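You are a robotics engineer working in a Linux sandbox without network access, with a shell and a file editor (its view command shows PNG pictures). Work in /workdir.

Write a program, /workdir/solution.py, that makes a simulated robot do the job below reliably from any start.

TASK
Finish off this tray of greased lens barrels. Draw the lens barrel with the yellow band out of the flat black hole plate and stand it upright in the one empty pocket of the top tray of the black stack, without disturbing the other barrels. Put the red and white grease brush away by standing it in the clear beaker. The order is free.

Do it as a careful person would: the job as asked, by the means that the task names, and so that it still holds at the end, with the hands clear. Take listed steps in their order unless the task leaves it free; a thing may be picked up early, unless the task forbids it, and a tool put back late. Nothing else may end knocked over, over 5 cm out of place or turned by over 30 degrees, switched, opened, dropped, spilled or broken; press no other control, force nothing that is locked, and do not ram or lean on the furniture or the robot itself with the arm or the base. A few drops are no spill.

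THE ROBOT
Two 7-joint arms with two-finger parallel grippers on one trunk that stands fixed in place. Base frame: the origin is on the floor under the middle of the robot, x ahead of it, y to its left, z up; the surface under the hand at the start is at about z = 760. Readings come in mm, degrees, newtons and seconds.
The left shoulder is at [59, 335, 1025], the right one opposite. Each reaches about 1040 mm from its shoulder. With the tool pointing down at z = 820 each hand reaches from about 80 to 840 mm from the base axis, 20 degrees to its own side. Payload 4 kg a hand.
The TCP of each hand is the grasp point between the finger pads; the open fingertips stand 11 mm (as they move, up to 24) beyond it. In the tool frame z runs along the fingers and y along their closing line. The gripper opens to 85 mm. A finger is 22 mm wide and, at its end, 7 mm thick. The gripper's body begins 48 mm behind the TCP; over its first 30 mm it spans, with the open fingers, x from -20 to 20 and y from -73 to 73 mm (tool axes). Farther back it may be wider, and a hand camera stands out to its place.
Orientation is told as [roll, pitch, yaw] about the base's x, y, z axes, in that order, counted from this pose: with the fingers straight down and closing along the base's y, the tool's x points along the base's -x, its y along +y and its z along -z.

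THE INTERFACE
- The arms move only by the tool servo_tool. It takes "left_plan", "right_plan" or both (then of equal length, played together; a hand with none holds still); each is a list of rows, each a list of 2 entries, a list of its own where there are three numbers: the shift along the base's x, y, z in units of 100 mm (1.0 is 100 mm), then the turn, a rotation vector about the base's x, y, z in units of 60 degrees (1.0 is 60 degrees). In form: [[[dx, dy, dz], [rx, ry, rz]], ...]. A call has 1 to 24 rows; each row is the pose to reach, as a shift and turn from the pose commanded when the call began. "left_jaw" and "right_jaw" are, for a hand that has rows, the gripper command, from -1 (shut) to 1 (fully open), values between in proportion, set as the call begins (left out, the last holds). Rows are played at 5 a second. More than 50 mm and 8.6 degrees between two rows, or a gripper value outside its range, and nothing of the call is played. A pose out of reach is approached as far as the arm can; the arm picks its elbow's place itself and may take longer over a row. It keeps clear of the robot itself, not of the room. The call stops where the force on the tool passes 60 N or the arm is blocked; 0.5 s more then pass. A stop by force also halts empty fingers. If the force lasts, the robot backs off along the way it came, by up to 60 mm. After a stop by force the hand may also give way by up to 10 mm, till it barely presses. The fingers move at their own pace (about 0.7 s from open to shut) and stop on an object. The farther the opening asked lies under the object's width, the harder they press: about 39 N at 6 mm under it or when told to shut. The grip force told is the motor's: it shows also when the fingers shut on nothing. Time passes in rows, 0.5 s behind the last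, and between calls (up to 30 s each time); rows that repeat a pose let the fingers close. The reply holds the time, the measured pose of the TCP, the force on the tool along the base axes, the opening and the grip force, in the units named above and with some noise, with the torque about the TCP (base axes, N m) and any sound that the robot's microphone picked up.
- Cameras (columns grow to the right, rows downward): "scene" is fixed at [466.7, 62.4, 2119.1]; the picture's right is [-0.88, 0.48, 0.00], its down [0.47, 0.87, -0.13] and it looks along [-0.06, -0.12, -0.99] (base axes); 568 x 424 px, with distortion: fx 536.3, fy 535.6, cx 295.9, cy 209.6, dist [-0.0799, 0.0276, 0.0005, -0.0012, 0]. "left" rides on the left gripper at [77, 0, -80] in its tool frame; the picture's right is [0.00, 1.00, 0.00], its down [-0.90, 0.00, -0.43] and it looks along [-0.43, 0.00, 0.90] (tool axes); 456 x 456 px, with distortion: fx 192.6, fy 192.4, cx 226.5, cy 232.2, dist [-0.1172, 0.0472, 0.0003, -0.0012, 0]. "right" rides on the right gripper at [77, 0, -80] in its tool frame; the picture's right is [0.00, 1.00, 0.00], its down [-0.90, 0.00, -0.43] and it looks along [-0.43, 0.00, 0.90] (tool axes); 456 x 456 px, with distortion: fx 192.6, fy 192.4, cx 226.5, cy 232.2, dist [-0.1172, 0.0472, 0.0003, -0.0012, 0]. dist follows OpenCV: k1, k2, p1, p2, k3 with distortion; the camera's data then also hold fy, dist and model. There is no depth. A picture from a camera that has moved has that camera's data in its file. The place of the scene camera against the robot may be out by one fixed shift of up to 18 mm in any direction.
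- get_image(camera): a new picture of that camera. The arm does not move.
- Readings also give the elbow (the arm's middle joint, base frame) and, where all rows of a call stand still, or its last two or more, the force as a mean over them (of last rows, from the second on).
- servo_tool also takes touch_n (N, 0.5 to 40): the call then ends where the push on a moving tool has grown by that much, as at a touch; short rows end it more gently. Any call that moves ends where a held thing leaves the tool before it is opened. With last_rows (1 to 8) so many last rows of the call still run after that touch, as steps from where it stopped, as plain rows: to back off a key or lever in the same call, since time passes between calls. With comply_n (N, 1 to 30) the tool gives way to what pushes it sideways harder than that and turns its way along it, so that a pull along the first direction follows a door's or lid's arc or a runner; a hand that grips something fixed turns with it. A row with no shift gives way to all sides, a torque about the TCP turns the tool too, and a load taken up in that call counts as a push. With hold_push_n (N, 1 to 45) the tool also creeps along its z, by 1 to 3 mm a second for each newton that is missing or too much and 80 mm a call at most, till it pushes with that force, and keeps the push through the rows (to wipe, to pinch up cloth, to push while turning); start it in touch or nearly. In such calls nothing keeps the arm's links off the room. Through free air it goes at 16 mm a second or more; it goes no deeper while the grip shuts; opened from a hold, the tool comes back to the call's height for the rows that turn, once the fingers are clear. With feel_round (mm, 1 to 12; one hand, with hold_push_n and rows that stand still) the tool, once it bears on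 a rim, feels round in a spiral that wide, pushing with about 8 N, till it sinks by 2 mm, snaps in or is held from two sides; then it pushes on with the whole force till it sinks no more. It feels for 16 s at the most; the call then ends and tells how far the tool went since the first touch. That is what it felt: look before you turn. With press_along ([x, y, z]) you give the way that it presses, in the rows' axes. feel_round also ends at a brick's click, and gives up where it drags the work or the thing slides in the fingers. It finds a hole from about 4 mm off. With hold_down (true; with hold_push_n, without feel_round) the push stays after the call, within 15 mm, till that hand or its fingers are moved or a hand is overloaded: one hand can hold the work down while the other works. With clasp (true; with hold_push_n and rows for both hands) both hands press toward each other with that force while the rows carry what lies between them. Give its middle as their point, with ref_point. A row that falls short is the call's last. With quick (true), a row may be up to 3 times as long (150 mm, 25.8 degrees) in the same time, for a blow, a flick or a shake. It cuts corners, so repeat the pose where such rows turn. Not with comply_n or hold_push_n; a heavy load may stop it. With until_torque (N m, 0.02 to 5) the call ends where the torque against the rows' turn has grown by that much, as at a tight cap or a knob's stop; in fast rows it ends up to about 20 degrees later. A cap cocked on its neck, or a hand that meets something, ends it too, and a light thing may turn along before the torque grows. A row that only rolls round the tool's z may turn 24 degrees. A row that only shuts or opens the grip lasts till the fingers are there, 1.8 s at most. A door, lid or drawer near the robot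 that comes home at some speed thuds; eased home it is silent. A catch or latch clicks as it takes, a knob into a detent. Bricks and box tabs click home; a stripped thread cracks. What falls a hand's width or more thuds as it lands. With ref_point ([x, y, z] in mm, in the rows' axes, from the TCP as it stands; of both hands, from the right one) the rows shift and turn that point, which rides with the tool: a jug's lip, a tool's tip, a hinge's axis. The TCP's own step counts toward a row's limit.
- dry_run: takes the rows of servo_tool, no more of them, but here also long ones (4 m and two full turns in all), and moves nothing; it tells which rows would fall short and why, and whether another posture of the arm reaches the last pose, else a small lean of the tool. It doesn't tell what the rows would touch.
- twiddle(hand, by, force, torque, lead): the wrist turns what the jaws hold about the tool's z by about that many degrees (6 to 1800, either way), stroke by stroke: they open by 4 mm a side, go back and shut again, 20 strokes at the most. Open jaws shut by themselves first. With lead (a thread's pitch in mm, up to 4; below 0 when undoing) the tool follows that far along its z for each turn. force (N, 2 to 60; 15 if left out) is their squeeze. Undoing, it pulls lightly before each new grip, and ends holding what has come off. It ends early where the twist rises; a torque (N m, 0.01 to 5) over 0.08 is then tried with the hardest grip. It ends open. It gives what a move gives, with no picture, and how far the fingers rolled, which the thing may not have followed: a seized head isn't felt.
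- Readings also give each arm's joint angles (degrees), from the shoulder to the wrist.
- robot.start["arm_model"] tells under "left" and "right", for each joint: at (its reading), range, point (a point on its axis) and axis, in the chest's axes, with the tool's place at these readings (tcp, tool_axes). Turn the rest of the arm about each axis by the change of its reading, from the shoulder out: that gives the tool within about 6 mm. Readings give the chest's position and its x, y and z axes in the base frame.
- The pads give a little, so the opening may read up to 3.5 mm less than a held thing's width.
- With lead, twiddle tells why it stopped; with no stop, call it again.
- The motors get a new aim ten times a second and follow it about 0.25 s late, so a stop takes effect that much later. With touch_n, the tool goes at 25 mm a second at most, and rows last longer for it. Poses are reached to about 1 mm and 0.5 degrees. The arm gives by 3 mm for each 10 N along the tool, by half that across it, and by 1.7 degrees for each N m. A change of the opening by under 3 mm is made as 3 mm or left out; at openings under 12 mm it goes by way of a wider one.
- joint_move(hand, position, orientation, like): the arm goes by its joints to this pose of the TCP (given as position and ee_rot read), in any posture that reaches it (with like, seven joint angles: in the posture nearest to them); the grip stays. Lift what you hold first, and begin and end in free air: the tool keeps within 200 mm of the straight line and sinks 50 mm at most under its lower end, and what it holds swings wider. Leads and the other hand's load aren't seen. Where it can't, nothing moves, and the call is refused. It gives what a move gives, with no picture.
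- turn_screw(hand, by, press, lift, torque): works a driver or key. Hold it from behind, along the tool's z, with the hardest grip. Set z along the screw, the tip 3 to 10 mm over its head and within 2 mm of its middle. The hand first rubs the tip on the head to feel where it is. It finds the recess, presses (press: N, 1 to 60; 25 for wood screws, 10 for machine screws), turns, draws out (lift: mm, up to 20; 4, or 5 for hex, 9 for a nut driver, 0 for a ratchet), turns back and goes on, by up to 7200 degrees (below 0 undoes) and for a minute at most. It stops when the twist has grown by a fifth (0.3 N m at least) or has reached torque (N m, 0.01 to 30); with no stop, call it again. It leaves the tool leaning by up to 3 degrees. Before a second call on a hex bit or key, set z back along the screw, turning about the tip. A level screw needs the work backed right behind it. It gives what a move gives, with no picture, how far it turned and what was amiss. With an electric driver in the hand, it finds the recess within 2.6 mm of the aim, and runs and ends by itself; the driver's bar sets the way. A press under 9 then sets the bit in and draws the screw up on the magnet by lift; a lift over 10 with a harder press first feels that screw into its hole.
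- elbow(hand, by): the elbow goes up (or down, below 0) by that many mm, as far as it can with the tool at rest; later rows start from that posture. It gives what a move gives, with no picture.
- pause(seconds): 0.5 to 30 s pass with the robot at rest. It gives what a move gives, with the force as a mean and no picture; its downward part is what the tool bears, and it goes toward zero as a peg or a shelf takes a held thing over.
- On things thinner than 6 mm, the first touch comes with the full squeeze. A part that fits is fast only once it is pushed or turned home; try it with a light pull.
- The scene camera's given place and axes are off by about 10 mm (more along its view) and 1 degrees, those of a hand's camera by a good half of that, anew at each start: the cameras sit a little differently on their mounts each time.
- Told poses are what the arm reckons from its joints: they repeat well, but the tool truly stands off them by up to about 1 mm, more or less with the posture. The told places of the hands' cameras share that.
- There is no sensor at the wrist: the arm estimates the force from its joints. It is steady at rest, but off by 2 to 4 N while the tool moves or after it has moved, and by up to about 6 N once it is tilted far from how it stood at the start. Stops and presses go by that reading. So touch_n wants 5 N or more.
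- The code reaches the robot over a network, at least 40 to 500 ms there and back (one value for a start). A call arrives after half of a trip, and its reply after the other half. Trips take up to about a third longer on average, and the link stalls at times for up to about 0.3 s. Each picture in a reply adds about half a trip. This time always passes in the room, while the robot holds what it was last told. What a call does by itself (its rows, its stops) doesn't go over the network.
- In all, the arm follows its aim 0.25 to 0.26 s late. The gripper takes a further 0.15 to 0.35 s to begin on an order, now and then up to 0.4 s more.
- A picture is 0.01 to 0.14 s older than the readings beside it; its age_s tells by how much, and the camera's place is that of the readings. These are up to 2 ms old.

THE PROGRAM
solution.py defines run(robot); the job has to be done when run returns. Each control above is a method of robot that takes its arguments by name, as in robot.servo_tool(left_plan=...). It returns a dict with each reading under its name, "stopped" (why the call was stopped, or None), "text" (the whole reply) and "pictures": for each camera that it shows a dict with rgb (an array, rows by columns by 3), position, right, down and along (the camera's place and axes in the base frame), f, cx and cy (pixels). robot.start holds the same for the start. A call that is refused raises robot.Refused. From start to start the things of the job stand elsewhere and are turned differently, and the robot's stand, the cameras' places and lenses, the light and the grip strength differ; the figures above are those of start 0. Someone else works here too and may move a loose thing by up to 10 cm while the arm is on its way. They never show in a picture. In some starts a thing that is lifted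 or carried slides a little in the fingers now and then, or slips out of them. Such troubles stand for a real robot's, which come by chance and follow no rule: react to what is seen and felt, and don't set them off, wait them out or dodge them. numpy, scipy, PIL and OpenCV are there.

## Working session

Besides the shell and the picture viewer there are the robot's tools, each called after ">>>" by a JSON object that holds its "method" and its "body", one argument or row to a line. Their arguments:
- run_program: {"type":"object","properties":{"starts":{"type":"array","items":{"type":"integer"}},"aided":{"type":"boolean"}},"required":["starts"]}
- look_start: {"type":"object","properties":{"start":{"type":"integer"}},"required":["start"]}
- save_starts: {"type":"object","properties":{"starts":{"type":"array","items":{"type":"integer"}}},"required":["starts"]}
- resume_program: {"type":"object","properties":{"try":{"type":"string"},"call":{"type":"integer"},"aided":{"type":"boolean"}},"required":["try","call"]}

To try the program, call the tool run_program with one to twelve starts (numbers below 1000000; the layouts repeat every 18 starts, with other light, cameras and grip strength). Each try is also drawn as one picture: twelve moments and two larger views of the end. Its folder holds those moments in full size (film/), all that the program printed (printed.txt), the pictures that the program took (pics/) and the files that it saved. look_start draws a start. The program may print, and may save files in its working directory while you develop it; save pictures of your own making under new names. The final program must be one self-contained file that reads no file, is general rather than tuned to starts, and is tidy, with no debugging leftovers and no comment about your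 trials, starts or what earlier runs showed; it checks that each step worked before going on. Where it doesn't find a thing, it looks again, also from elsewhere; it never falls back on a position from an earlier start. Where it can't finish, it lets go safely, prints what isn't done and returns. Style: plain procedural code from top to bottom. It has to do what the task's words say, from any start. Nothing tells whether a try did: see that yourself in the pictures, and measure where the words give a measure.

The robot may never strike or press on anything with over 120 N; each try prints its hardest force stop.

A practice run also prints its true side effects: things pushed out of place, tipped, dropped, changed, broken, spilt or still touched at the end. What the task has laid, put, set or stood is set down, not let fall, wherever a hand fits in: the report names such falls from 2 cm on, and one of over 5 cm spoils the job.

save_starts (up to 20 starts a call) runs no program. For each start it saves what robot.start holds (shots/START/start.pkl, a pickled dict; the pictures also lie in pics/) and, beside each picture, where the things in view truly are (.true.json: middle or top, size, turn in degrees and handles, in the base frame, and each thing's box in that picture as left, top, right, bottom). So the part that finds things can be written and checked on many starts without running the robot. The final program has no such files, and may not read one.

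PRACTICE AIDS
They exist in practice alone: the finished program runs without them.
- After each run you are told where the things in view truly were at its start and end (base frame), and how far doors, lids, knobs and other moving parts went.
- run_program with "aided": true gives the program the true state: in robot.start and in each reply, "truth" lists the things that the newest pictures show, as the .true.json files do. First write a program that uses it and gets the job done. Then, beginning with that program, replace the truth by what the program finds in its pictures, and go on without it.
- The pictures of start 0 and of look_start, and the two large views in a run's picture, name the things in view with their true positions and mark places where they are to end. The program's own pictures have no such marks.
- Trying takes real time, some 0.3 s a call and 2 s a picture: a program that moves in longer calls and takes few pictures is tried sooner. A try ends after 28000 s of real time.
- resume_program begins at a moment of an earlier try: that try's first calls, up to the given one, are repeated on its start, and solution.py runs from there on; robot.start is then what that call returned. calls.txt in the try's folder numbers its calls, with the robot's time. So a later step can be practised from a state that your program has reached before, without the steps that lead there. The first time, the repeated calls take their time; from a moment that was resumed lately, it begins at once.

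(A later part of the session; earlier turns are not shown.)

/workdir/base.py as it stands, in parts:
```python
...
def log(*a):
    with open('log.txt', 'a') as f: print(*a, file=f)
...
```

>>> {"method": "run_program", "body": {
  "starts": [201,403,706,908],
  "aided": true
}}

```text
start 201: the program ran to its end; ended at 120 s after 67 calls; force stops 0; side effects: brush is still touched; picture: runs/008_start201/film.png
truly, at the start (base frame, mm): sample lens barrel middle [484.0, 44.0, 790.0], turned -90.0 degrees; front right pocket top [488.0, 167.0, 854.0], turned -77.0 degrees; grease brush middle [434.0, -211.0, 764.0], turned 65.0 degrees; beaker top [803.0, -165.0, 764.0], turned 170.0 degrees; lens barrel middle [478.0, 211.0, 872.0], turned -90.0 degrees; lens barrel middle [468.0, 255.0, 872.0], turned -90.0 degrees; lens barrel middle [533.0, 178.0, 872.0], turned -90.0 degrees; lens barrel middle [523.0, 222.0, 872.0], turned -90.0 degrees; lens barrel middle [513.0, 265.0, 872.0], turned -90.0 degrees; lens barrel middle [458.0, 299.0, 872.0], turned -90.0 degrees; lens barrel middle [578.0, 188.0, 872.0], turned -90.0 degrees; lens barrel middle [568.0, 232.0, 872.0], turned -90.0 degrees; lens barrel middle [503.0, 309.0, 872.0], turned -90.0 degrees; lens barrel middle [558.0, 276.0, 872.0], turned -90.0 degrees; top blister tray middle [562.0, 253.0, 862.0], turned -77.0 degrees; lens barrel middle [548.0, 320.0, 872.0], turned -90.0 degrees
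truly, at the end (base frame, mm): sample lens barrel middle [474.0, 41.0, 792.0], turned -80.0 degrees; front right pocket top [488.0, 167.0, 854.0], turned -77.0 degrees; grease brush middle [434.0, -212.0, 827.0], turned 65.0 degrees; beaker top [803.0, -165.0, 764.0], turned 170.0 degrees; folded white wipe middle [407.0, -141.0, 765.0], its own corners [[411.0, -79.0, 761.0], [404.0, -79.0, 762.0], [400.0, -82.0, 763.0], [411.0, -83.0, 764.0]], 28% lying open; grease dish middle [527.0, -186.0, 773.0], turned -90.0 degrees; white wrapping paper middle [547.0, -180.0, 768.0], its own corners [[511.0, -48.0, 787.0], [412.0, -227.0, 765.0], [582.0, -310.0, 772.0], [675.0, -141.0, 781.0]], 96% lying open; earthing lead middle [338.0, -190.0, 717.0]; black mesh dust cover middle [461.0, -372.0, 793.0], its own corners [[397.0, -328.0, 762.0], [359.0, -434.0, 762.0], [556.0, -470.0, 765.0], [555.0, -279.0, 762.0]], 66% lying open; lens barrel middle [528.0, 5.0, 790.0], turned -16.0 degrees; lens barrel middle [556.0, 3.0, 790.0], turned -128.0 degrees; lens barrel middle [458.0, 299.0, 872.0], turned -90.0 degrees; lens barrel middle [584.0, 1.0, 790.0], turned 97.0 degrees; lens barrel middle [468.0, 255.0, 872.0], turned -90.0 degrees; lens barrel middle [503.0, 309.0, 872.0], turned -90.0 degrees; lower hole plate middle [530.0, 38.0, 774.0], turned -95.0 degrees
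left t12.7 [  0.  -0.  26.   1. -90.] t35.1 [ 12.   0.  37.   4. -78.] t36.6 [  9.  -0.  36.   3. -78.] t38.1 [ 10.  -0.  37.   1. -78.] t39.6 [ 10.  -1.  36.   3. -78.] t41.1 [ 10.  -0.  36.   0. -78.] t45.6 [ 10.   0.  36.   2. -78.] end 48.5
right t74.3 [-17.   1.  21.   0.  65.] t93.0 [-17.  -0.  23.   1.  65.] end 119.0

start 403: the program ran to its end; ended at 84 s after 53 calls; force stops 0; side effects: brush is still touched; picture: runs/008_start403/film.png
truly, at the start (base frame, mm): sample lens barrel middle [534.0, 94.0, 790.0], turned -90.0 degrees; front right pocket top [538.0, 217.0, 854.0], turned -77.0 degrees; grease brush middle [484.0, -161.0, 764.0], turned 65.0 degrees; beaker top [873.0, -122.0, 764.0], turned -147.0 degrees; lens barrel middle [528.0, 261.0, 872.0], turned -90.0 degrees; lens barrel middle [518.0, 305.0, 872.0], turned -90.0 degrees; lens barrel middle [583.0, 228.0, 872.0], turned -90.0 degrees; lens barrel middle [573.0, 272.0, 872.0], turned -90.0 degrees; lens barrel middle [508.0, 349.0, 872.0], turned -90.0 degrees; lens barrel middle [563.0, 315.0, 872.0], turned -90.0 degrees; lens barrel middle [628.0, 238.0, 872.0], turned -90.0 degrees; lens barrel middle [553.0, 359.0, 872.0], turned -90.0 degrees; lens barrel middle [618.0, 282.0, 872.0], turned -90.0 degrees; lens barrel middle [484.0, 128.0, 790.0], turned -150.0 degrees; lens barrel middle [608.0, 326.0, 872.0], turned -90.0 degrees; top blister tray middle [612.0, 303.0, 862.0], turned -77.0 degrees
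truly, at the end (base frame, mm): sample lens barrel middle [607.0, 92.0, 787.0], turned -108.0 degrees; front right pocket top [538.0, 217.0, 854.0], turned -77.0 degrees; grease brush middle [484.0, -161.0, 825.0], turned 65.0 degrees; beaker top [873.0, -122.0, 764.0], turned -147.0 degrees; folded white wipe middle [457.0, -91.0, 765.0], its own corners [[461.0, -29.0, 761.0], [454.0, -29.0, 762.0], [450.0, -32.0, 763.0], [461.0, -33.0, 764.0]], 28% lying open; grease dish middle [577.0, -136.0, 773.0], turned -90.0 degrees; white wrapping paper middle [597.0, -130.0, 768.0], its own corners [[561.0, 2.0, 787.0], [462.0, -177.0, 765.0], [632.0, -260.0, 772.0], [725.0, -91.0, 781.0]], 96% lying open; earthing lead middle [388.0, -140.0, 717.0]; black mesh dust cover middle [511.0, -322.0, 793.0], its own corners [[447.0, -278.0, 762.0], [409.0, -384.0, 762.0], [606.0, -420.0, 765.0], [605.0, -229.0, 762.0]], 66% lying open; lens barrel middle [612.0, 55.0, 790.0], turned -6.0 degrees; lens barrel middle [640.0, 52.0, 790.0], turned -128.0 degrees; lens barrel middle [508.0, 349.0, 872.0], turned -90.0 degrees; lens barrel middle [518.0, 305.0, 872.0], turned -90.0 degrees; lens barrel middle [667.0, 49.0, 790.0], turned 88.0 degrees; lower hole plate middle [615.0, 88.0, 774.0], turned -96.0 degrees; lens barrel middle [484.0, 128.0, 790.0], turned -150.0 degrees
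truly, parts that move: loupe case lid turns from 0 (shut) to 100 (open) degrees: -0 at the start, -0 to -0 on the way, -0 at the end
left t14.0 [ -0.   0.  26.   0. -90.] t26.4 [ -17.   -0.   36.    0. -101.] t28.7 [ -21.   -0.   34.   13. -101.] t30.1 LOST [592.  87. 793.] 39 end 30.1
right t48.2 [-16.  -1.  21.   0.  65.] t52.5 [-17.  -0.  23.   1.  65.] t78.0 [-16.  -1.  25.   3.  65.] end 84.1

start 706: the program ran to its end; ended at 122 s after 67 calls; force stops 0; side effects: brush is still touched; picture: runs/008_start706/film.png
truly, at the start (base frame, mm): sample lens barrel middle [534.0, 44.0, 790.0], turned -90.0 degrees; front right pocket top [538.0, 167.0, 854.0], turned -77.0 degrees; grease brush middle [484.0, -211.0, 764.0], turned 65.0 degrees; beaker top [801.0, -131.0, 764.0], turned 103.0 degrees; lens barrel middle [528.0, 211.0, 872.0], turned -90.0 degrees; lens barrel middle [518.0, 255.0, 872.0], turned -90.0 degrees; lens barrel middle [508.0, 299.0, 872.0], turned -90.0 degrees; lens barrel middle [583.0, 178.0, 872.0], turned -90.0 degrees; lens barrel middle [573.0, 222.0, 872.0], turned -90.0 degrees; lens barrel middle [563.0, 265.0, 872.0], turned -90.0 degrees; lens barrel middle [553.0, 309.0, 872.0], turned -90.0 degrees; lens barrel middle [484.0, 78.0, 790.0], turned -150.0 degrees; folded white wipe middle [457.0, -141.0, 765.0], its own corners [[461.0, -79.0, 761.0], [454.0, -79.0, 762.0], [450.0, -81.0, 763.0], [461.0, -83.0, 764.0]], 28% lying open; lens barrel middle [628.0, 188.0, 872.0], turned -90.0 degrees; lens barrel middle [618.0, 232.0, 872.0], turned -90.0 degrees; lens barrel middle [608.0, 276.0, 872.0], turned -90.0 degrees
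truly, at the end (base frame, mm): sample lens barrel middle [533.0, 44.0, 790.0], turned -99.0 degrees; front right pocket top [538.0, 167.0, 854.0], turned -77.0 degrees; grease brush middle [484.0, -211.0, 825.0], turned 65.0 degrees; beaker top [801.0, -131.0, 764.0], turned 103.0 degrees; folded white wipe middle [457.0, -141.0, 765.0], its own corners [[461.0, -79.0, 761.0], [454.0, -79.0, 762.0], [450.0, -82.0, 763.0], [461.0, -83.0, 764.0]], 28% lying open; grease dish middle [577.0, -186.0, 773.0], turned -90.0 degrees; white wrapping paper middle [597.0, -180.0, 768.0], its own corners [[561.0, -47.0, 787.0], [462.0, -227.0, 765.0], [632.0, -310.0, 772.0], [725.0, -141.0, 781.0]], 96% lying open; earthing lead middle [388.0, -190.0, 717.0]; black mesh dust cover middle [511.0, -372.0, 793.0], its own corners [[446.0, -328.0, 762.0], [409.0, -434.0, 762.0], [606.0, -470.0, 765.0], [605.0, -279.0, 762.0]], 67% lying open; lens barrel middle [614.0, 3.0, 790.0], turned -6.0 degrees; lens barrel middle [642.0, 1.0, 790.0], turned -127.0 degrees; lens barrel middle [508.0, 299.0, 872.0], turned -90.0 degrees; lens barrel middle [669.0, -2.0, 790.0], turned 87.0 degrees; lower hole plate middle [617.0, 36.0, 774.0], turned -95.0 degrees; black parts box middle [690.0, -375.0, 775.0], turned -80.0 degrees; lens barrel middle [518.0, 255.0, 872.0], turned -90.0 degrees
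truly, parts that move: loupe case lid turns from 0 (shut) to 100 (open) degrees: -0 at the start, -0 to -0 on the way, -0 at the end
left t13.9 [  1.  -0.  26.   0. -90.] t27.6 [  0.  -0.  25.   0. -99.] end 50.3
right t76.9 [-17.   0.  21.   0.  65.] t98.7 [-17.   1.  24.   2.  65.] end 121.0

start 908: the program ran to its end; ended at 94 s after 57 calls; force stops 0; side effects: brush is still touched; picture: runs/008_start908/film.png
truly, at the start (base frame, mm): sample lens barrel middle [484.0, 44.0, 790.0], turned -90.0 degrees; front right pocket top [488.0, 167.0, 854.0], turned -77.0 degrees; grease brush middle [434.0, -211.0, 764.0], turned 65.0 degrees; beaker top [750.0, -170.0, 764.0], turned -90.0 degrees; lens barrel middle [478.0, 211.0, 872.0], turned -90.0 degrees; lens barrel middle [533.0, 178.0, 872.0], turned -90.0 degrees; lens barrel middle [523.0, 222.0, 872.0], turned -90.0 degrees; lens barrel middle [468.0, 255.0, 872.0], turned -90.0 degrees; lens barrel middle [578.0, 188.0, 872.0], turned -90.0 degrees; lens barrel middle [513.0, 265.0, 872.0], turned -90.0 degrees; lens barrel middle [568.0, 232.0, 872.0], turned -90.0 degrees; lens barrel middle [458.0, 299.0, 872.0], turned -90.0 degrees; greased lens barrel middle [622.0, 198.0, 872.0], turned -137.0 degrees; top blister tray middle [562.0, 253.0, 862.0], turned -77.0 degrees; lens barrel middle [558.0, 276.0, 872.0], turned -90.0 degrees; lens barrel middle [503.0, 309.0, 872.0], turned -90.0 degrees
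truly, at the end (base frame, mm): sample lens barrel middle [464.0, 43.0, 788.0], turned -94.0 degrees; front right pocket top [488.0, 167.0, 854.0], turned -77.0 degrees; grease brush middle [431.0, -219.0, 821.0], turned 61.0 degrees; beaker top [750.0, -170.0, 764.0], turned -90.0 degrees; folded white wipe middle [406.0, -141.0, 765.0], its own corners [[411.0, -79.0, 761.0], [400.0, -79.0, 762.0], [398.0, -81.0, 763.0], [408.0, -82.0, 764.0]], 29% lying open; grease dish middle [527.0, -186.0, 773.0], turned -90.0 degrees; white wrapping paper middle [547.0, -180.0, 768.0], its own corners [[511.0, -47.0, 786.0], [412.0, -227.0, 764.0], [582.0, -310.0, 772.0], [675.0, -141.0, 781.0]], 96% lying open; earthing lead middle [338.0, -190.0, 717.0]; black mesh dust cover middle [461.0, -372.0, 793.0], its own corners [[397.0, -328.0, 762.0], [359.0, -434.0, 762.0], [556.0, -470.0, 765.0], [555.0, -279.0, 762.0]], 66% lying open; lens barrel middle [458.0, 299.0, 872.0], turned -90.0 degrees; lens barrel middle [564.0, 3.0, 790.0], turned -6.0 degrees; lens barrel middle [468.0, 255.0, 872.0], turned -90.0 degrees; lens barrel middle [503.0, 309.0, 872.0], turned -90.0 degrees; lens barrel middle [592.0, 1.0, 790.0], turned -127.0 degrees; lens barrel middle [513.0, 265.0, 872.0], turned -90.0 degrees; loupe case lid middle [415.0, -467.0, 771.0], turned to -0.0 degrees (shut 0.0, open 100.0)
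truly, parts that move: loupe case lid turns from 0 (shut) to 100 (open) degrees: -0 at the start, -0 to -0 on the way, -0 at the end
left t10.9 [  0.  -0.  26.   0. -90.] t13.4 LOST [464.  43. 788.] 105 end 13.4
right t32.0 [-17.   0.  21.   0.  65.] t44.5 [-17.  -1.  24.   2.  65.] t45.8 LOST [ 431. -219.  764.] 0 end 45.8
right t56.9 [-17.   0.  21.   0.  61.] t86.3 [-17.  -0.  23.   2.  61.] t90.8 [-17.   0.  26.   7.  61.] t92.2 [-17.  -0.  28.   9.  61.] t93.7 [-17.  -0.  29.  11.  61.] end 93.7
```

```bash
cd /workdir
cat > p_cam.py <<'E'
import time

import cv2
import numpy as np
from scipy.optimize import least_squares
from scipy.spatial.transform import Rotation


def unit(v):
    return np.asarray(v, float) / np.linalg.norm(v)


def camera(pic, mount=None):
    """A picture with its camera's pose, corrected by the mount's error (shift, turn)."""
    axes = Rotation.from_matrix(np.column_stack([pic["right"], pic["down"], pic["along"]])).as_matrix()
    place = np.array(pic["position"], float)
    if mount is not None:
        place = place + axes @ mount[:3]
        axes = axes @ Rotation.from_rotvec(mount[3:], degrees=True).as_matrix()
    lens = np.array([[pic["f"], 0, pic["cx"]], [0, pic.get("fy", pic["f"]), pic["cy"]], [0, 0, 1.0]])
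    dist = np.zeros(5)
    given = np.ravel(pic.get("dist", []))
    dist[:len(given)] = given
    return {"rgb": np.ascontiguousarray(pic["rgb"]), "place": place, "axes": axes, "lens": lens, "dist": dist}


def project(cam, points):
    """Pixels of points in the base frame; points out of sight get (-99, -99)."""
    q = (np.asarray(points, float) - cam["place"]) @ cam["axes"]
    depth = np.maximum(q[..., 2], 1e-6)
    x, y = q[..., 0] / depth, q[..., 1] / depth
    r2 = x * x + y * y
    seen = (q[..., 2] > 1) & (r2 < 3.2)
    r2 = np.minimum(r2, 3.2)
    k1, k2, p1, p2, k3 = cam["dist"]
    radial = 1 + r2 * (k1 + r2 * (k2 + r2 * k3))
    u = (x * radial + 2 * p1 * x * y + p2 * (r2 + 2 * x * x)) * cam["lens"][0, 0] + cam["lens"][0, 2]
    v = (y * radial + p1 * (r2 + 2 * y * y) + 2 * p2 * x * y) * cam["lens"][1, 1] + cam["lens"][1, 2]
    return np.where(seen[..., None], np.stack([u, v], -1), -99.0)


def rays(cam, pixels):
    stop = (cv2.TERM_CRITERIA_COUNT, 30, 0)
    flat = cv2.undistortPointsIter(np.asarray(pixels, float).reshape(-1, 1, 2), cam["lens"], cam["dist"], None, None, stop)
    d = np.column_stack([flat.reshape(-1, 2), np.ones(len(flat))]) @ cam["axes"].T
    return d / np.linalg.norm(d, axis=1, keepdims=True)


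def on_level(cam, pixels, z):
    d = rays(cam, pixels)
    return cam["place"] + d * ((z - cam["place"][2]) / d[:, 2])[:, None]


def sample(image, pixels):
    flat = np.asarray(pixels, np.float32).reshape(-1, 2)
    pad = -len(flat) % 256
    grid = np.vstack([flat, np.zeros((pad, 2), np.float32)]).reshape(-1, 256, 2)
    out = cv2.remap(image, grid, None, cv2.INTER_LINEAR, borderMode=cv2.BORDER_CONSTANT)
    return out.reshape((-1,) + image.shape[2:])[:len(flat)].reshape(np.shape(pixels)[:-1] + image.shape[2:])


def plan_view(cam, image, centre, half, z, scale=1.0):
    """The image as seen from straight above on the level z; rows run along x, columns along y."""
    ticks = np.arange(-half, half + scale / 2, scale)
    x, y = np.meshgrid(centre[0] + ticks, centre[1] + ticks, indexing="ij")
    pixels = project(cam, np.stack([x, y, np.full_like(x, z)], -1)).astype(np.float32)
    seen = cv2.remap(cam["free"], pixels, None, cv2.INTER_NEAREST) > 0
    return cv2.remap(image, pixels, None, cv2.INTER_LINEAR, borderMode=cv2.BORDER_REPLICATE), seen
E
cat > p_cal.py <<'E'
def track_features(cams, centre):
    """Corners on the bench, matched between the plan views of several pictures."""
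    half, patch, reach = 260, 12, 22
    flats = []
    for cam in cams:
        rgb = cam["rgb"].astype(np.float32)
        flat, seen = plan_view(cam, np.sqrt(rgb @ np.float32([0.6, 0.3, 0.1])), centre, half, 768.0)
        ticks = np.arange(-half, half + 1.0)
        span = np.hypot(centre[0] + ticks[:, None] - cam["place"][0], centre[1] + ticks[None] - cam["place"][1])
        seen &= span < 1.3 * (cam["place"][2] - 768.0)
        seen = cv2.erode(seen.astype(np.uint8), np.ones((2 * patch + 3,) * 2), borderValue=0)
        flats.append((cv2.GaussianBlur(flat, (0, 0), 1.0), seen))
    tracks = []
    taken = np.ones_like(flats[0][1])
    for i, (flat, seen) in enumerate(flats[:-1]):
        corners = cv2.goodFeaturesToTrack(flat, 120, 0.004, 9, mask=seen & taken, blockSize=7)
        for col, row in ([] if corners is None else corners.reshape(-1, 2).astype(int)):
            model = flat[row - patch:row + patch + 1, col - patch:col + patch + 1]
            track = [(i, row, col)]
            for j, (other, other_seen) in enumerate(flats):
                top, left = row - patch - reach, col - patch - reach
                if j == i or min(top, left) < 0 or max(top, left) + 2 * (patch + reach) > 2 * half or not other_seen[row, col]:
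                    continue
                area = other[top:top + 2 * (patch + reach) + 1, left:left + 2 * (patch + reach) + 1]
                fit = cv2.matchTemplate(area, model, cv2.TM_CCOEFF_NORMED)
                a, b = np.unravel_index(fit.argmax(), fit.shape)
                if fit[a, b] < 0.88 or min(a, b) == 0 or max(a, b) == 2 * reach or not other_seen[row + a - reach, col + b - reach]:
                    continue
                near = fit[a - 1:a + 2, b - 1:b + 2].astype(float)
                cross = (near[2, 2] + near[0, 0] - near[2, 0] - near[0, 2]) / 4
                bend = np.array([[near[2, 1] + near[0, 1] - 2 * near[1, 1], cross], [cross, near[1, 2] + near[1, 0] - 2 * near[1, 1]]])
                if np.linalg.eigvalsh(bend)[1] > -0.004:
                    continue
                step = -np.linalg.solve(bend, [(near[2, 1] - near[0, 1]) / 2, (near[1, 2] - near[1, 0]) / 2])
                track.append((j, row + a - reach + step[0], col + b - reach + step[1]))
            if len(track) >= 3:
                tracks.append(track)
                for _, r, c in track:
                    cv2.circle(taken, (int(c), int(r)), 6, 0, -1)
    sights = np.zeros((len(tracks), len(cams), 3))
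    for k, track in enumerate(tracks):
        for j, row, col in track:
            spot = np.array([centre[0] + row - half, centre[1] + col - half, 768.0])
            sights[k, j] = unit(spot - cams[j]["place"]) @ cams[j]["axes"]
    return sights


def fit_mount(cams, sights, start):
    """The mount's error that makes the rays of each feature meet."""
    places = np.array([cam["place"] for cam in cams])
    axes = np.array([cam["axes"] for cam in cams])
    used = np.linalg.norm(sights, axis=2) > 0

    def misses(params, weight):
        turn = Rotation.from_rotvec(params[3:6], degrees=True).as_matrix()
        origin = places + axes @ params[:3] + params[6:].reshape(-1, 3)
        d = np.einsum("jab,kjb->kja", axes @ turn, sights)
        across = (np.eye(3) - d[..., :, None] * d[..., None, :]) * weight[..., None, None]
        point = np.linalg.solve(across.sum(1) + 1e-9 * np.eye(3), np.einsum("kjab,jb->ka", across, origin)[..., None])[..., 0]
        off = point[:, None] - origin
        return off - d * (off * d).sum(2, keepdims=True), point

    spread = np.r_[[5.0] * 3, [0.6] * 3, [0.12] * (3 * len(cams))]
    params = np.r_[start, np.zeros(3 * len(cams))]
    weight = used * 1.0
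    for soft in (3.0, 2.0, 1.0, 0.6, 0.4, 0.4):
        miss, point = misses(params, weight)
        level = (point[:, 2] > 750) & (point[:, 2] < 790)
        weight = used * np.where(level, 1.0, 0.01)[:, None] / (1 + (np.linalg.norm(miss, axis=2) / soft) ** 2) ** 2
        root = np.sqrt(weight)[..., None]
        params = least_squares(lambda p: np.r_[(misses(p, weight)[0] * root)[used].ravel(), p / spread],
                               params, method="lm", max_nfev=3 * (len(params) + 1)).x
    miss, point = misses(params, weight)
    good = used & (np.linalg.norm(miss, axis=2) < 0.8)
    good &= (good.sum(1) >= 3)[:, None]
    return params[:6], good.sum(0), point[good.any(1)], params[6:]
E
cat > dev.py <<'E'
import pickle,glob,sys,time
for f in ['p_cam','p_cal']+sorted(g[:-3] for g in glob.glob('p_see*.py')): exec(open(f+'.py').read())
np.set_printoptions(precision=1,suppress=True,linewidth=200)
DOWN=np.diag([-1.,1,-1])
def load(d): return pickle.load(open(d+'/log.pkl','rb'))
def tru(e,n):
    t=[t for t in e['truth'] if t['name']==n]
    return t[0] if t else None
def tat(e,n):
    t=tru(e,n); return None if t is None else np.array(t.get('centre',t.get('top')),float)
def mk(e,mount=None):
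    c=camera(e['pic'],mount); c['free']=np.full(c['rgb'].shape[:2],255,np.uint8)
    if e['cam']!='scene': c['free'][255:]=0
    return c
def tool(e):
    st=e['state'];h=e['cam'];return np.array(st[h+'_position']),Rotation.from_euler('xyz',st[h+'_ee_rot'],degrees=True).as_matrix()@DOWN
RUNS=sorted(glob.glob('runs/00[67]_*'))
E
cat > t_cal.py <<'E'
exec(open('dev.py').read())
M={}
for d in RUNS:
    L=load(d)
    for h,n in [('left','sample lens barrel'),('right','grease brush')]:
        es=[e for e in L if e['cam']==h and e['tag']=='cal']
        c=tat(es[0],n)+[20,0,0]
        t=time.time()
        cams=[mk(e) for e in es]
        s=track_features(cams,c)
        m,good,pts,offs=fit_mount(cams,s,np.zeros(6))
        t1=time.time()-t
        cams2=[mk(e,m) for e in es]
        s2=track_features(cams2,c)@Rotation.from_rotvec(m[3:],degrees=True).as_matrix().T
        m2,good2,pts2,offs=fit_mount(cams,s2,m)
        M[d,h]=m2
        print(d[9:],h,len(s),good2,m[:3],m2[:3],(m2[3:]*10).round(),'zq',np.percentile(pts2[:,2],[10,30,50,70,90]),'off %.1f t %.1f'%(np.abs(offs).max(),t1))
pickle.dump(M,open('mounts.pkl','wb'))
E
python3 t_cal.py
```

```text
start12 left 110 [72 56 67 73 58] [ 5.   2.9 -0.5] [ 5.3  2.7 -1. ] [-1. -1.  2.] zq [772.3 773.4 773.6 773.8 783.9] off 0.0 t 0.3
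start12 right 46 [28 15 28 27] [-0.4  1.2  2.1] [-0.8  2.3  1.7] [2. 0. 2.] zq [762.5 771.6 772.9 773.2 773.6] off 0.0 t 0.2
start14 left 100 [76 55 65 73 59] [-2.9  4.6 -1.5] [-2.6  4.8 -2. ] [ 0. -0. -1.] zq [771.9 773.6 774.  774.2 776.8] off 0.1 t 0.3
start14 right 37 [23 12 23 22] [ 0.2 -3.8  1.2] [-0.3 -4.4  0.6] [-1.  1. -1.] zq [763.2 768.5 771.  771.3 772.4] off 0.0 t 0.2
start15 left 97 [75 61 67 75 61] [ 7.5  1.4 -1.1] [ 7.1  1.8 -0.6] [1. 1. 1.] zq [772.6 773.8 774.1 774.2 775.3] off 0.0 t 0.3
start15 right 47 [25 16 26 24] [-2.9 -1.3  1.3] [-3.4 -1.4  1.6] [0. 1. 1.] zq [763.4 768.8 773.2 773.8 774.8] off 0.0 t 0.2
start2 left 98 [75 64 61 73 57] [-0.1 -4.5 -1. ] [-0.4 -4.5 -0.7] [ 0.  1. -2.] zq [769.5 773.4 773.6 773.8 774.3] off 0.1 t 0.3
start2 right 38 [24 10 25 22] [-2.   3.1  2.4] [-2.   2.7  2.1] [-1. -0.  1.] zq [761.9 765.1 770.8 771.5 772.4] off 0.0 t 0.2
start5 left 97 [74 52 69 75 59] [-5.6 -5.3  1.5] [-5.2 -5.6  1.5] [-1. -1.  0.] zq [771.3 773.6 773.8 773.9 774.3] off 0.0 t 0.3
start5 right 48 [24 17 26 26] [4.3 6.2 1.1] [ 4.3  6.8 -1.2] [ 0.  0. -0.] zq [765.3 772.1 772.3 772.8 773.8] off 0.0 t 0.2
start7 left 94 [76 63 73 76 66] [6.6 3.2 6.1] [6.  3.4 6.1] [ 0.  1. -0.] zq [772.9 773.7 774.  774.2 774.7] off 0.0 t 0.3
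start7 right 39 [19 15 22 21] [0.1 0.2 2.2] [-0.1  0.5  2.2] [1. 0. 0.] zq [761.9 771.2 771.9 772.1 772.5] off 0.0 t 0.2
start100 left 92 [79 55 72 69 65] [ 7.  -0.7  1.6] [ 6.7 -1.   1.8] [-0.  1. -1.] zq [773.  774.1 774.3 774.5 775.1] off 0.1 t 0.3
start100 right 47 [26 20 28 27] [-1.4  0.2 -1.2] [-1.9  0.6 -1.6] [ 1.  1. -1.] zq [764.2 771.6 771.9 772.4 773. ] off 0.0 t 0.2
start1009 left 91 [80 61 71 75 59] [ 2.5 -4.7 -1.9] [ 2.4 -4.8 -2.3] [-0.  0. -1.] zq [771.9 773.6 773.9 774.2 774.9] off 0.0 t 0.3
start1009 right 46 [27 22 30 28] [ 2.1 -1.  -1.5] [ 2.3 -0.9 -0.9] [ 0. -0. -0.] zq [764.1 772.7 773.  773.2 775. ] off 0.0 t 0.2
start201 left 104 [72 52 63 72 60] [2.9 0.6 0.6] [2.3 0.  0.2] [-1.  1.  2.] zq [771.5 772.8 773.2 773.5 776. ] off 0.0 t 0.3
start201 right 47 [34 26 34 29] [-5.3  2.3  0.7] [-4.8  2.4  0.6] [ 0. -1.  2.] zq [761.8 771.9 772.4 772.8 773.1] off 0.0 t 0.2
start302 left 113 [79 57 69 75 61] [-0.   4.9  2.5] [-0.2  5.3  3. ] [ 1. -0.  2.] zq [772.5 773.  773.2 773.5 773.9] off 0.1 t 0.3
start302 right 49 [26 21 31 31] [ 1.4  0.2 -1.6] [ 1.2 -0.1  0.1] [ 0.  1. -2.] zq [763.8 771.4 771.7 772.  773. ] off 0.0 t 0.2
start403 left 106 [84 64 75 82 68] [ 6.4 -6.2 -0.3] [ 6.3 -6.4 -1.1] [-1.  0. -0.] zq [773.1 773.5 773.8 774.1 774.8] off 0.0 t 0.3
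start403 right 40 [20 20 25 24] [-3.2  4.3  1.4] [-4.3  4.4  1.9] [-5.  1. -0.] zq [762.6 770.2 770.9 771.  771.4] off 0.0 t 0.2
start504 left 97 [70 58 67 63 53] [ -3.6 -10.6  -1.6] [ -3.9 -11.5  -1.9] [-1.  0. -0.] zq [765.5 773.3 773.7 774.  774.4] off 0.1 t 0.3
start504 right 39 [18 12 20 17] [-2.6  2.7  2.4] [-2.6  2.4  1.3] [-1. -0.  1.] zq [764.7 771.5 772.  772.5 773.8] off 0.0 t 0.2
start605 left 101 [81 65 71 79 68] [-0.  -2.1  1.7] [-0.2 -2.3  1.4] [-0.  0.  1.] zq [771.3 772.7 773.  773.2 773.6] off 0.0 t 0.3
start605 right 51 [28 21 30 29] [0.4 1.8 0.1] [ 0.5  1.7 -0.7] [-0.  0. -1.] zq [764.8 772.1 772.3 772.6 773.4] off 0.0 t 0.2
start706 left 118 [78 47 73 76 66] [-2.1  3.   1.8] [-2.6  3.3  2.1] [ 1.  2. -2.] zq [766.8 772.6 772.9 773.2 775.3] off 0.0 t 0.3
start706 right 49 [25 25 28 28] [-2.7  2.  -1.1] [-3.   2.5 -1.8] [ 1.  1. -0.] zq [768.8 771.2 771.3 771.5 771.7] off 0.0 t 0.2
start807 left 113 [74 66 71 75 67] [8.4 3.  6.2] [8.7 2.6 7.2] [-0. -1. -1.] zq [772.9 773.3 773.5 773.7 774.3] off 0.0 t 0.3
start807 right 48 [24 15 27 26] [1.6 0.  0.6] [1.4 0.2 0.8] [ 0.  1. -1.] zq [763.8 772.5 773.4 773.9 778.5] off 0.0 t 0.2
start908 left 105 [82 67 70 78 69] [-2.3  1.3  1. ] [-2.1  0.8  1.1] [-1. -1.  1.] zq [770.8 773.  773.3 773.6 774.2] off 0.0 t 0.3
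start908 right 51 [30 21 31 29] [ 2.6 -0.2 -0.3] [ 2.3  0.2 -0.6] [ 1.  1. -0.] zq [763.5 771.4 771.9 772.1 772.3] off 0.0 t 0.2
```

```bash
cd /workdir && ls && cat p_cam.py p_cal.py dev.py t_cal.py
```

```text
aid1.py
aid2.py
aid3.py
base.py
cams.py
dev.py
lsheet.py
mounts.pkl
p_cal.py
p_cam.py
pics
runs
sheet.py
shots
solution.py
start0
t_cal.py
tab.py
v
import time

import cv2
import numpy as np
from scipy.optimize import least_squares
from scipy.spatial.transform import Rotation


def unit(v):
    return np.asarray(v, float) / np.linalg.norm(v)


def camera(pic, mount=None):
    """A picture with its camera's pose, corrected by the mount's error (shift, turn)."""
    axes = Rotation.from_matrix(np.column_stack([pic["right"], pic["down"], pic["along"]])).as_matrix()
    place = np.array(pic["position"], float)
    if mount is not None:
        place = place + axes @ mount[:3]
        axes = axes @ Rotation.from_rotvec(mount[3:], degrees=True).as_matrix()
    lens = np.array([[pic["f"], 0, pic["cx"]], [0, pic.get("fy", pic["f"]), pic["cy"]], [0, 0, 1.0]])
    dist = np.zeros(5)
    given = np.ravel(pic.get("dist", []))
    dist[:len(given)] = given
    return {"rgb": np.ascontiguousarray(pic["rgb"]), "place": place, "axes": axes, "lens": lens, "dist": dist}


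def project(cam, points):
    """Pixels of points in the base frame; points out of sight get (-99, -99)."""
    q = (np.asarray(points, float) - cam["place"]) @ cam["axes"]
    depth = np.maximum(q[..., 2], 1e-6)
    x, y = q[..., 0] / depth, q[..., 1] / depth
    r2 = x * x + y * y
    seen = (q[..., 2] > 1) & (r2 < 3.2)
    r2 = np.minimum(r2, 3.2)
    k1, k2, p1, p2, k3 = cam["dist"]
    radial = 1 + r2 * (k1 + r2 * (k2 + r2 * k3))
    u = (x * radial + 2 * p1 * x * y + p2 * (r2 + 2 * x * x)) * cam["lens"][0, 0] + cam["lens"][0, 2]
    v = (y * radial + p1 * (r2 + 2 * y * y) + 2 * p2 * x * y) * cam["lens"][1, 1] + cam["lens"][1, 2]
    return np.where(seen[..., None], np.stack([u, v], -1), -99.0)


def rays(cam, pixels):
    stop = (cv2.TERM_CRITERIA_COUNT, 30, 0)
    flat = cv2.undistortPointsIter(np.asarray(pixels, float).reshape(-1, 1, 2), cam["lens"], cam["dist"], None, None, stop)
    d = np.column_stack([flat.reshape(-1, 2), np.ones(len(flat))]) @ cam["axes"].T
    return d / np.linalg.norm(d, axis=1, keepdims=True)


def on_level(cam, pixels, z):
    d = rays(cam, pixels)
    return cam["place"] + d * ((z - cam["place"][2]) / d[:, 2])[:, None]


def sample(image, pixels):
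    flat = np.asarray(pixels, np.float32).reshape(-1, 2)
    pad = -len(flat) % 256
    grid = np.vstack([flat, np.zeros((pad, 2), np.float32)]).reshape(-1, 256, 2)
    out = cv2.remap(image, grid, None, cv2.INTER_LINEAR, borderMode=cv2.BORDER_CONSTANT)
    return out.reshape((-1,) + image.shape[2:])[:len(flat)].reshape(np.shape(pixels)[:-1] + image.shape[2:])


def plan_view(cam, image, centre, half, z, scale=1.0):
    """The image as seen from straight above on the level z; rows run along x, columns along y."""
    ticks = np.arange(-half, half + scale / 2, scale)
    x, y = np.meshgrid(centre[0] + ticks, centre[1] + ticks, indexing="ij")
    pixels = project(cam, np.stack([x, y, np.full_like(x, z)], -1)).astype(np.float32)
    seen = cv2.remap(cam["free"], pixels, None, cv2.INTER_NEAREST) > 0
    return cv2.remap(image, pixels, None, cv2.INTER_LINEAR, borderMode=cv2.BORDER_REPLICATE), seen
def track_features(cams, centre):
    """Corners on the bench, matched between the plan views of several pictures."""
    half, patch, reach = 260, 12, 22
    flats = []
    for cam in cams:
        rgb = cam["rgb"].astype(np.float32)
        flat, seen = plan_view(cam, np.sqrt(rgb @ np.float32([0.6, 0.3, 0.1])), centre, half, 768.0)
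        ticks = np.arange(-half, half + 1.0)
        span = np.hypot(centre[0] + ticks[:, None] - cam["place"][0], centre[1] + ticks[None] - cam["place"][1])
        seen &= span < 1.3 * (cam["place"][2] - 768.0)
        seen = cv2.erode(seen.astype(np.uint8), np.ones((2 * patch + 3,) * 2), borderValue=0)
        flats.append((cv2.GaussianBlur(flat, (0, 0), 1.0), seen))
    tracks = []
    taken = np.ones_like(flats[0][1])
    for i, (flat, seen) in enumerate(flats[:-1]):
        corners = cv2.goodFeaturesToTrack(flat, 120, 0.004, 9, mask=seen & taken, blockSize=7)
        for col, row in ([] if corners is None else corners.reshape(-1, 2).astype(int)):
            model = flat[row - patch:row + patch + 1, col - patch:col + patch + 1]
            track = [(i, row, col)]
            for j, (other, other_seen) in enumerate(flats):
                top, left = row - patch - reach, col - patch - reach
                if j == i or min(top, left) < 0 or max(top, left) + 2 * (patch + reach) > 2 * half or not other_seen[row, col]:
                    continue
                area = other[top:top + 2 * (patch + reach) + 1, left:left + 2 * (patch + reach) + 1]
                fit = cv2.matchTemplate(area, model, cv2.TM_CCOEFF_NORMED)
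                a, b = np.unravel_index(fit.argmax(), fit.shape)
                if fit[a, b] < 0.88 or min(a, b) == 0 or max(a, b) == 2 * reach or not other_seen[row + a - reach, col + b - reach]:
                    continue
                near = fit[a - 1:a + 2, b - 1:b + 2].astype(float)
                cross = (near[2, 2] + near[0, 0] - near[2, 0] - near[0, 2]) / 4
                bend = np.array([[near[2, 1] + near[0, 1] - 2 * near[1, 1], cross], [cross, near[1, 2] + near[1, 0] - 2 * near[1, 1]]])
                if np.linalg.eigvalsh(bend)[1] > -0.004:
                    continue
                step = -np.linalg.solve(bend, [(near[2, 1] - near[0, 1]) / 2, (near[1, 2] - near[1, 0]) / 2])
                track.append((j, row + a - reach + step[0], col + b - reach + step[1]))
            if len(track) >= 3:
                tracks.append(track)
                for _, r, c in track:
                    cv2.circle(taken, (int(c), int(r)), 6, 0, -1)
    sights = np.zeros((len(tracks), len(cams), 3))
    for k, track in enumerate(tracks):
        for j, row, col in track:
            spot = np.array([centre[0] + row - half, centre[1] + col - half, 768.0])
            sights[k, j] = unit(spot - cams[j]["place"]) @ cams[j]["axes"]
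    return sights


def fit_mount(cams, sights, start):
    """The mount's error that makes the rays of each feature meet."""
    places = np.array([cam["place"] for cam in cams])
    axes = np.array([cam["axes"] for cam in cams])
    used = np.linalg.norm(sights, axis=2) > 0

    def misses(params, weight):
        turn = Rotation.from_rotvec(params[3:6], degrees=True).as_matrix()
        origin = places + axes @ params[:3] + params[6:].reshape(-1, 3)
        d = np.einsum("jab,kjb->kja", axes @ turn, sights)
        across = (np.eye(3) - d[..., :, None] * d[..., None, :]) * weight[..., None, None]
        point = np.linalg.solve(across.sum(1) + 1e-9 * np.eye(3), np.einsum("kjab,jb->ka", across, origin)[..., None])[..., 0]
        off = point[:, None] - origin
        return off - d * (off * d).sum(2, keepdims=True), point

    spread = np.r_[[5.0] * 3, [0.6] * 3, [0.12] * (3 * len(cams))]
    params = np.r_[start, np.zeros(3 * len(cams))]
    weight = used * 1.0
    for soft in (3.0, 2.0, 1.0, 0.6, 0.4, 0.4):
        miss, point = misses(params, weight)
        level = (point[:, 2] > 750) & (point[:, 2] < 790)
        weight = used * np.where(level, 1.0, 0.01)[:, None] / (1 + (np.linalg.norm(miss, axis=2) / soft) ** 2) ** 2
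        root = np.sqrt(weight)[..., None]
        params = least_squares(lambda p: np.r_[(misses(p, weight)[0] * root)[used].ravel(), p / spread],
                               params, method="lm", max_nfev=3 * (len(params) + 1)).x
    miss, point = misses(params, weight)
    good = used & (np.linalg.norm(miss, axis=2) < 0.8)
    good &= (good.sum(1) >= 3)[:, None]
    return params[:6], good.sum(0), point[good.any(1)], params[6:]
import pickle,glob,sys,time
for f in ['p_cam','p_cal']+sorted(g[:-3] for g in glob.glob('p_see*.py')): exec(open(f+'.py').read())
np.set_printoptions(precision=1,suppress=True,linewidth=200)
DOWN=np.diag([-1.,1,-1])
def load(d): return pickle.load(open(d+'/log.pkl','rb'))
def tru(e,n):
    t=[t for t in e['truth'] if t['name']==n]
    return t[0] if t else None
def tat(e,n):
    t=tru(e,n); return None if t is None else np.array(t.get('centre',t.get('top')),float)
def mk(e,mount=None):
    c=camera(e['pic'],mount); c['free']=np.full(c['rgb'].shape[:2],255,np.uint8)
    if e['cam']!='scene': c['free'][255:]=0
    return c
def tool(e):
    st=e['state'];h=e['cam'];return np.array(st[h+'_position']),Rotation.from_euler('xyz',st[h+'_ee_rot'],degrees=True).as_matrix()@DOWN
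RUNS=sorted(glob.glob('runs/00[67]_*'))
exec(open('dev.py').read())
M={}
for d in RUNS:
    L=load(d)
    for h,n in [('left','sample lens barrel'),('right','grease brush')]:
        es=[e for e in L if e['cam']==h and e['tag']=='cal']
        c=tat(es[0],n)+[20,0,0]
        t=time.time()
        cams=[mk(e) for e in es]
        s=track_features(cams,c)
        m,good,pts,offs=fit_mount(cams,s,np.zeros(6))
        t1=time.time()-t
        cams2=[mk(e,m) for e in es]
        s2=track_features(cams2,c)@Rotation.from_rotvec(m[3:],degrees=True).as_matrix().T
        m2,good2,pts2,offs=fit_mount(cams,s2,m)
        M[d,h]=m2
        print(d[9:],h,len(s),good2,m[:3],m2[:3],(m2[3:]*10).round(),'zq',np.percentile(pts2[:,2],[10,30,50,70,90]),'off %.1f t %.1f'%(np.abs(offs).max(),t1))
pickle.dump(M,open('mounts.pkl','wb'))
```

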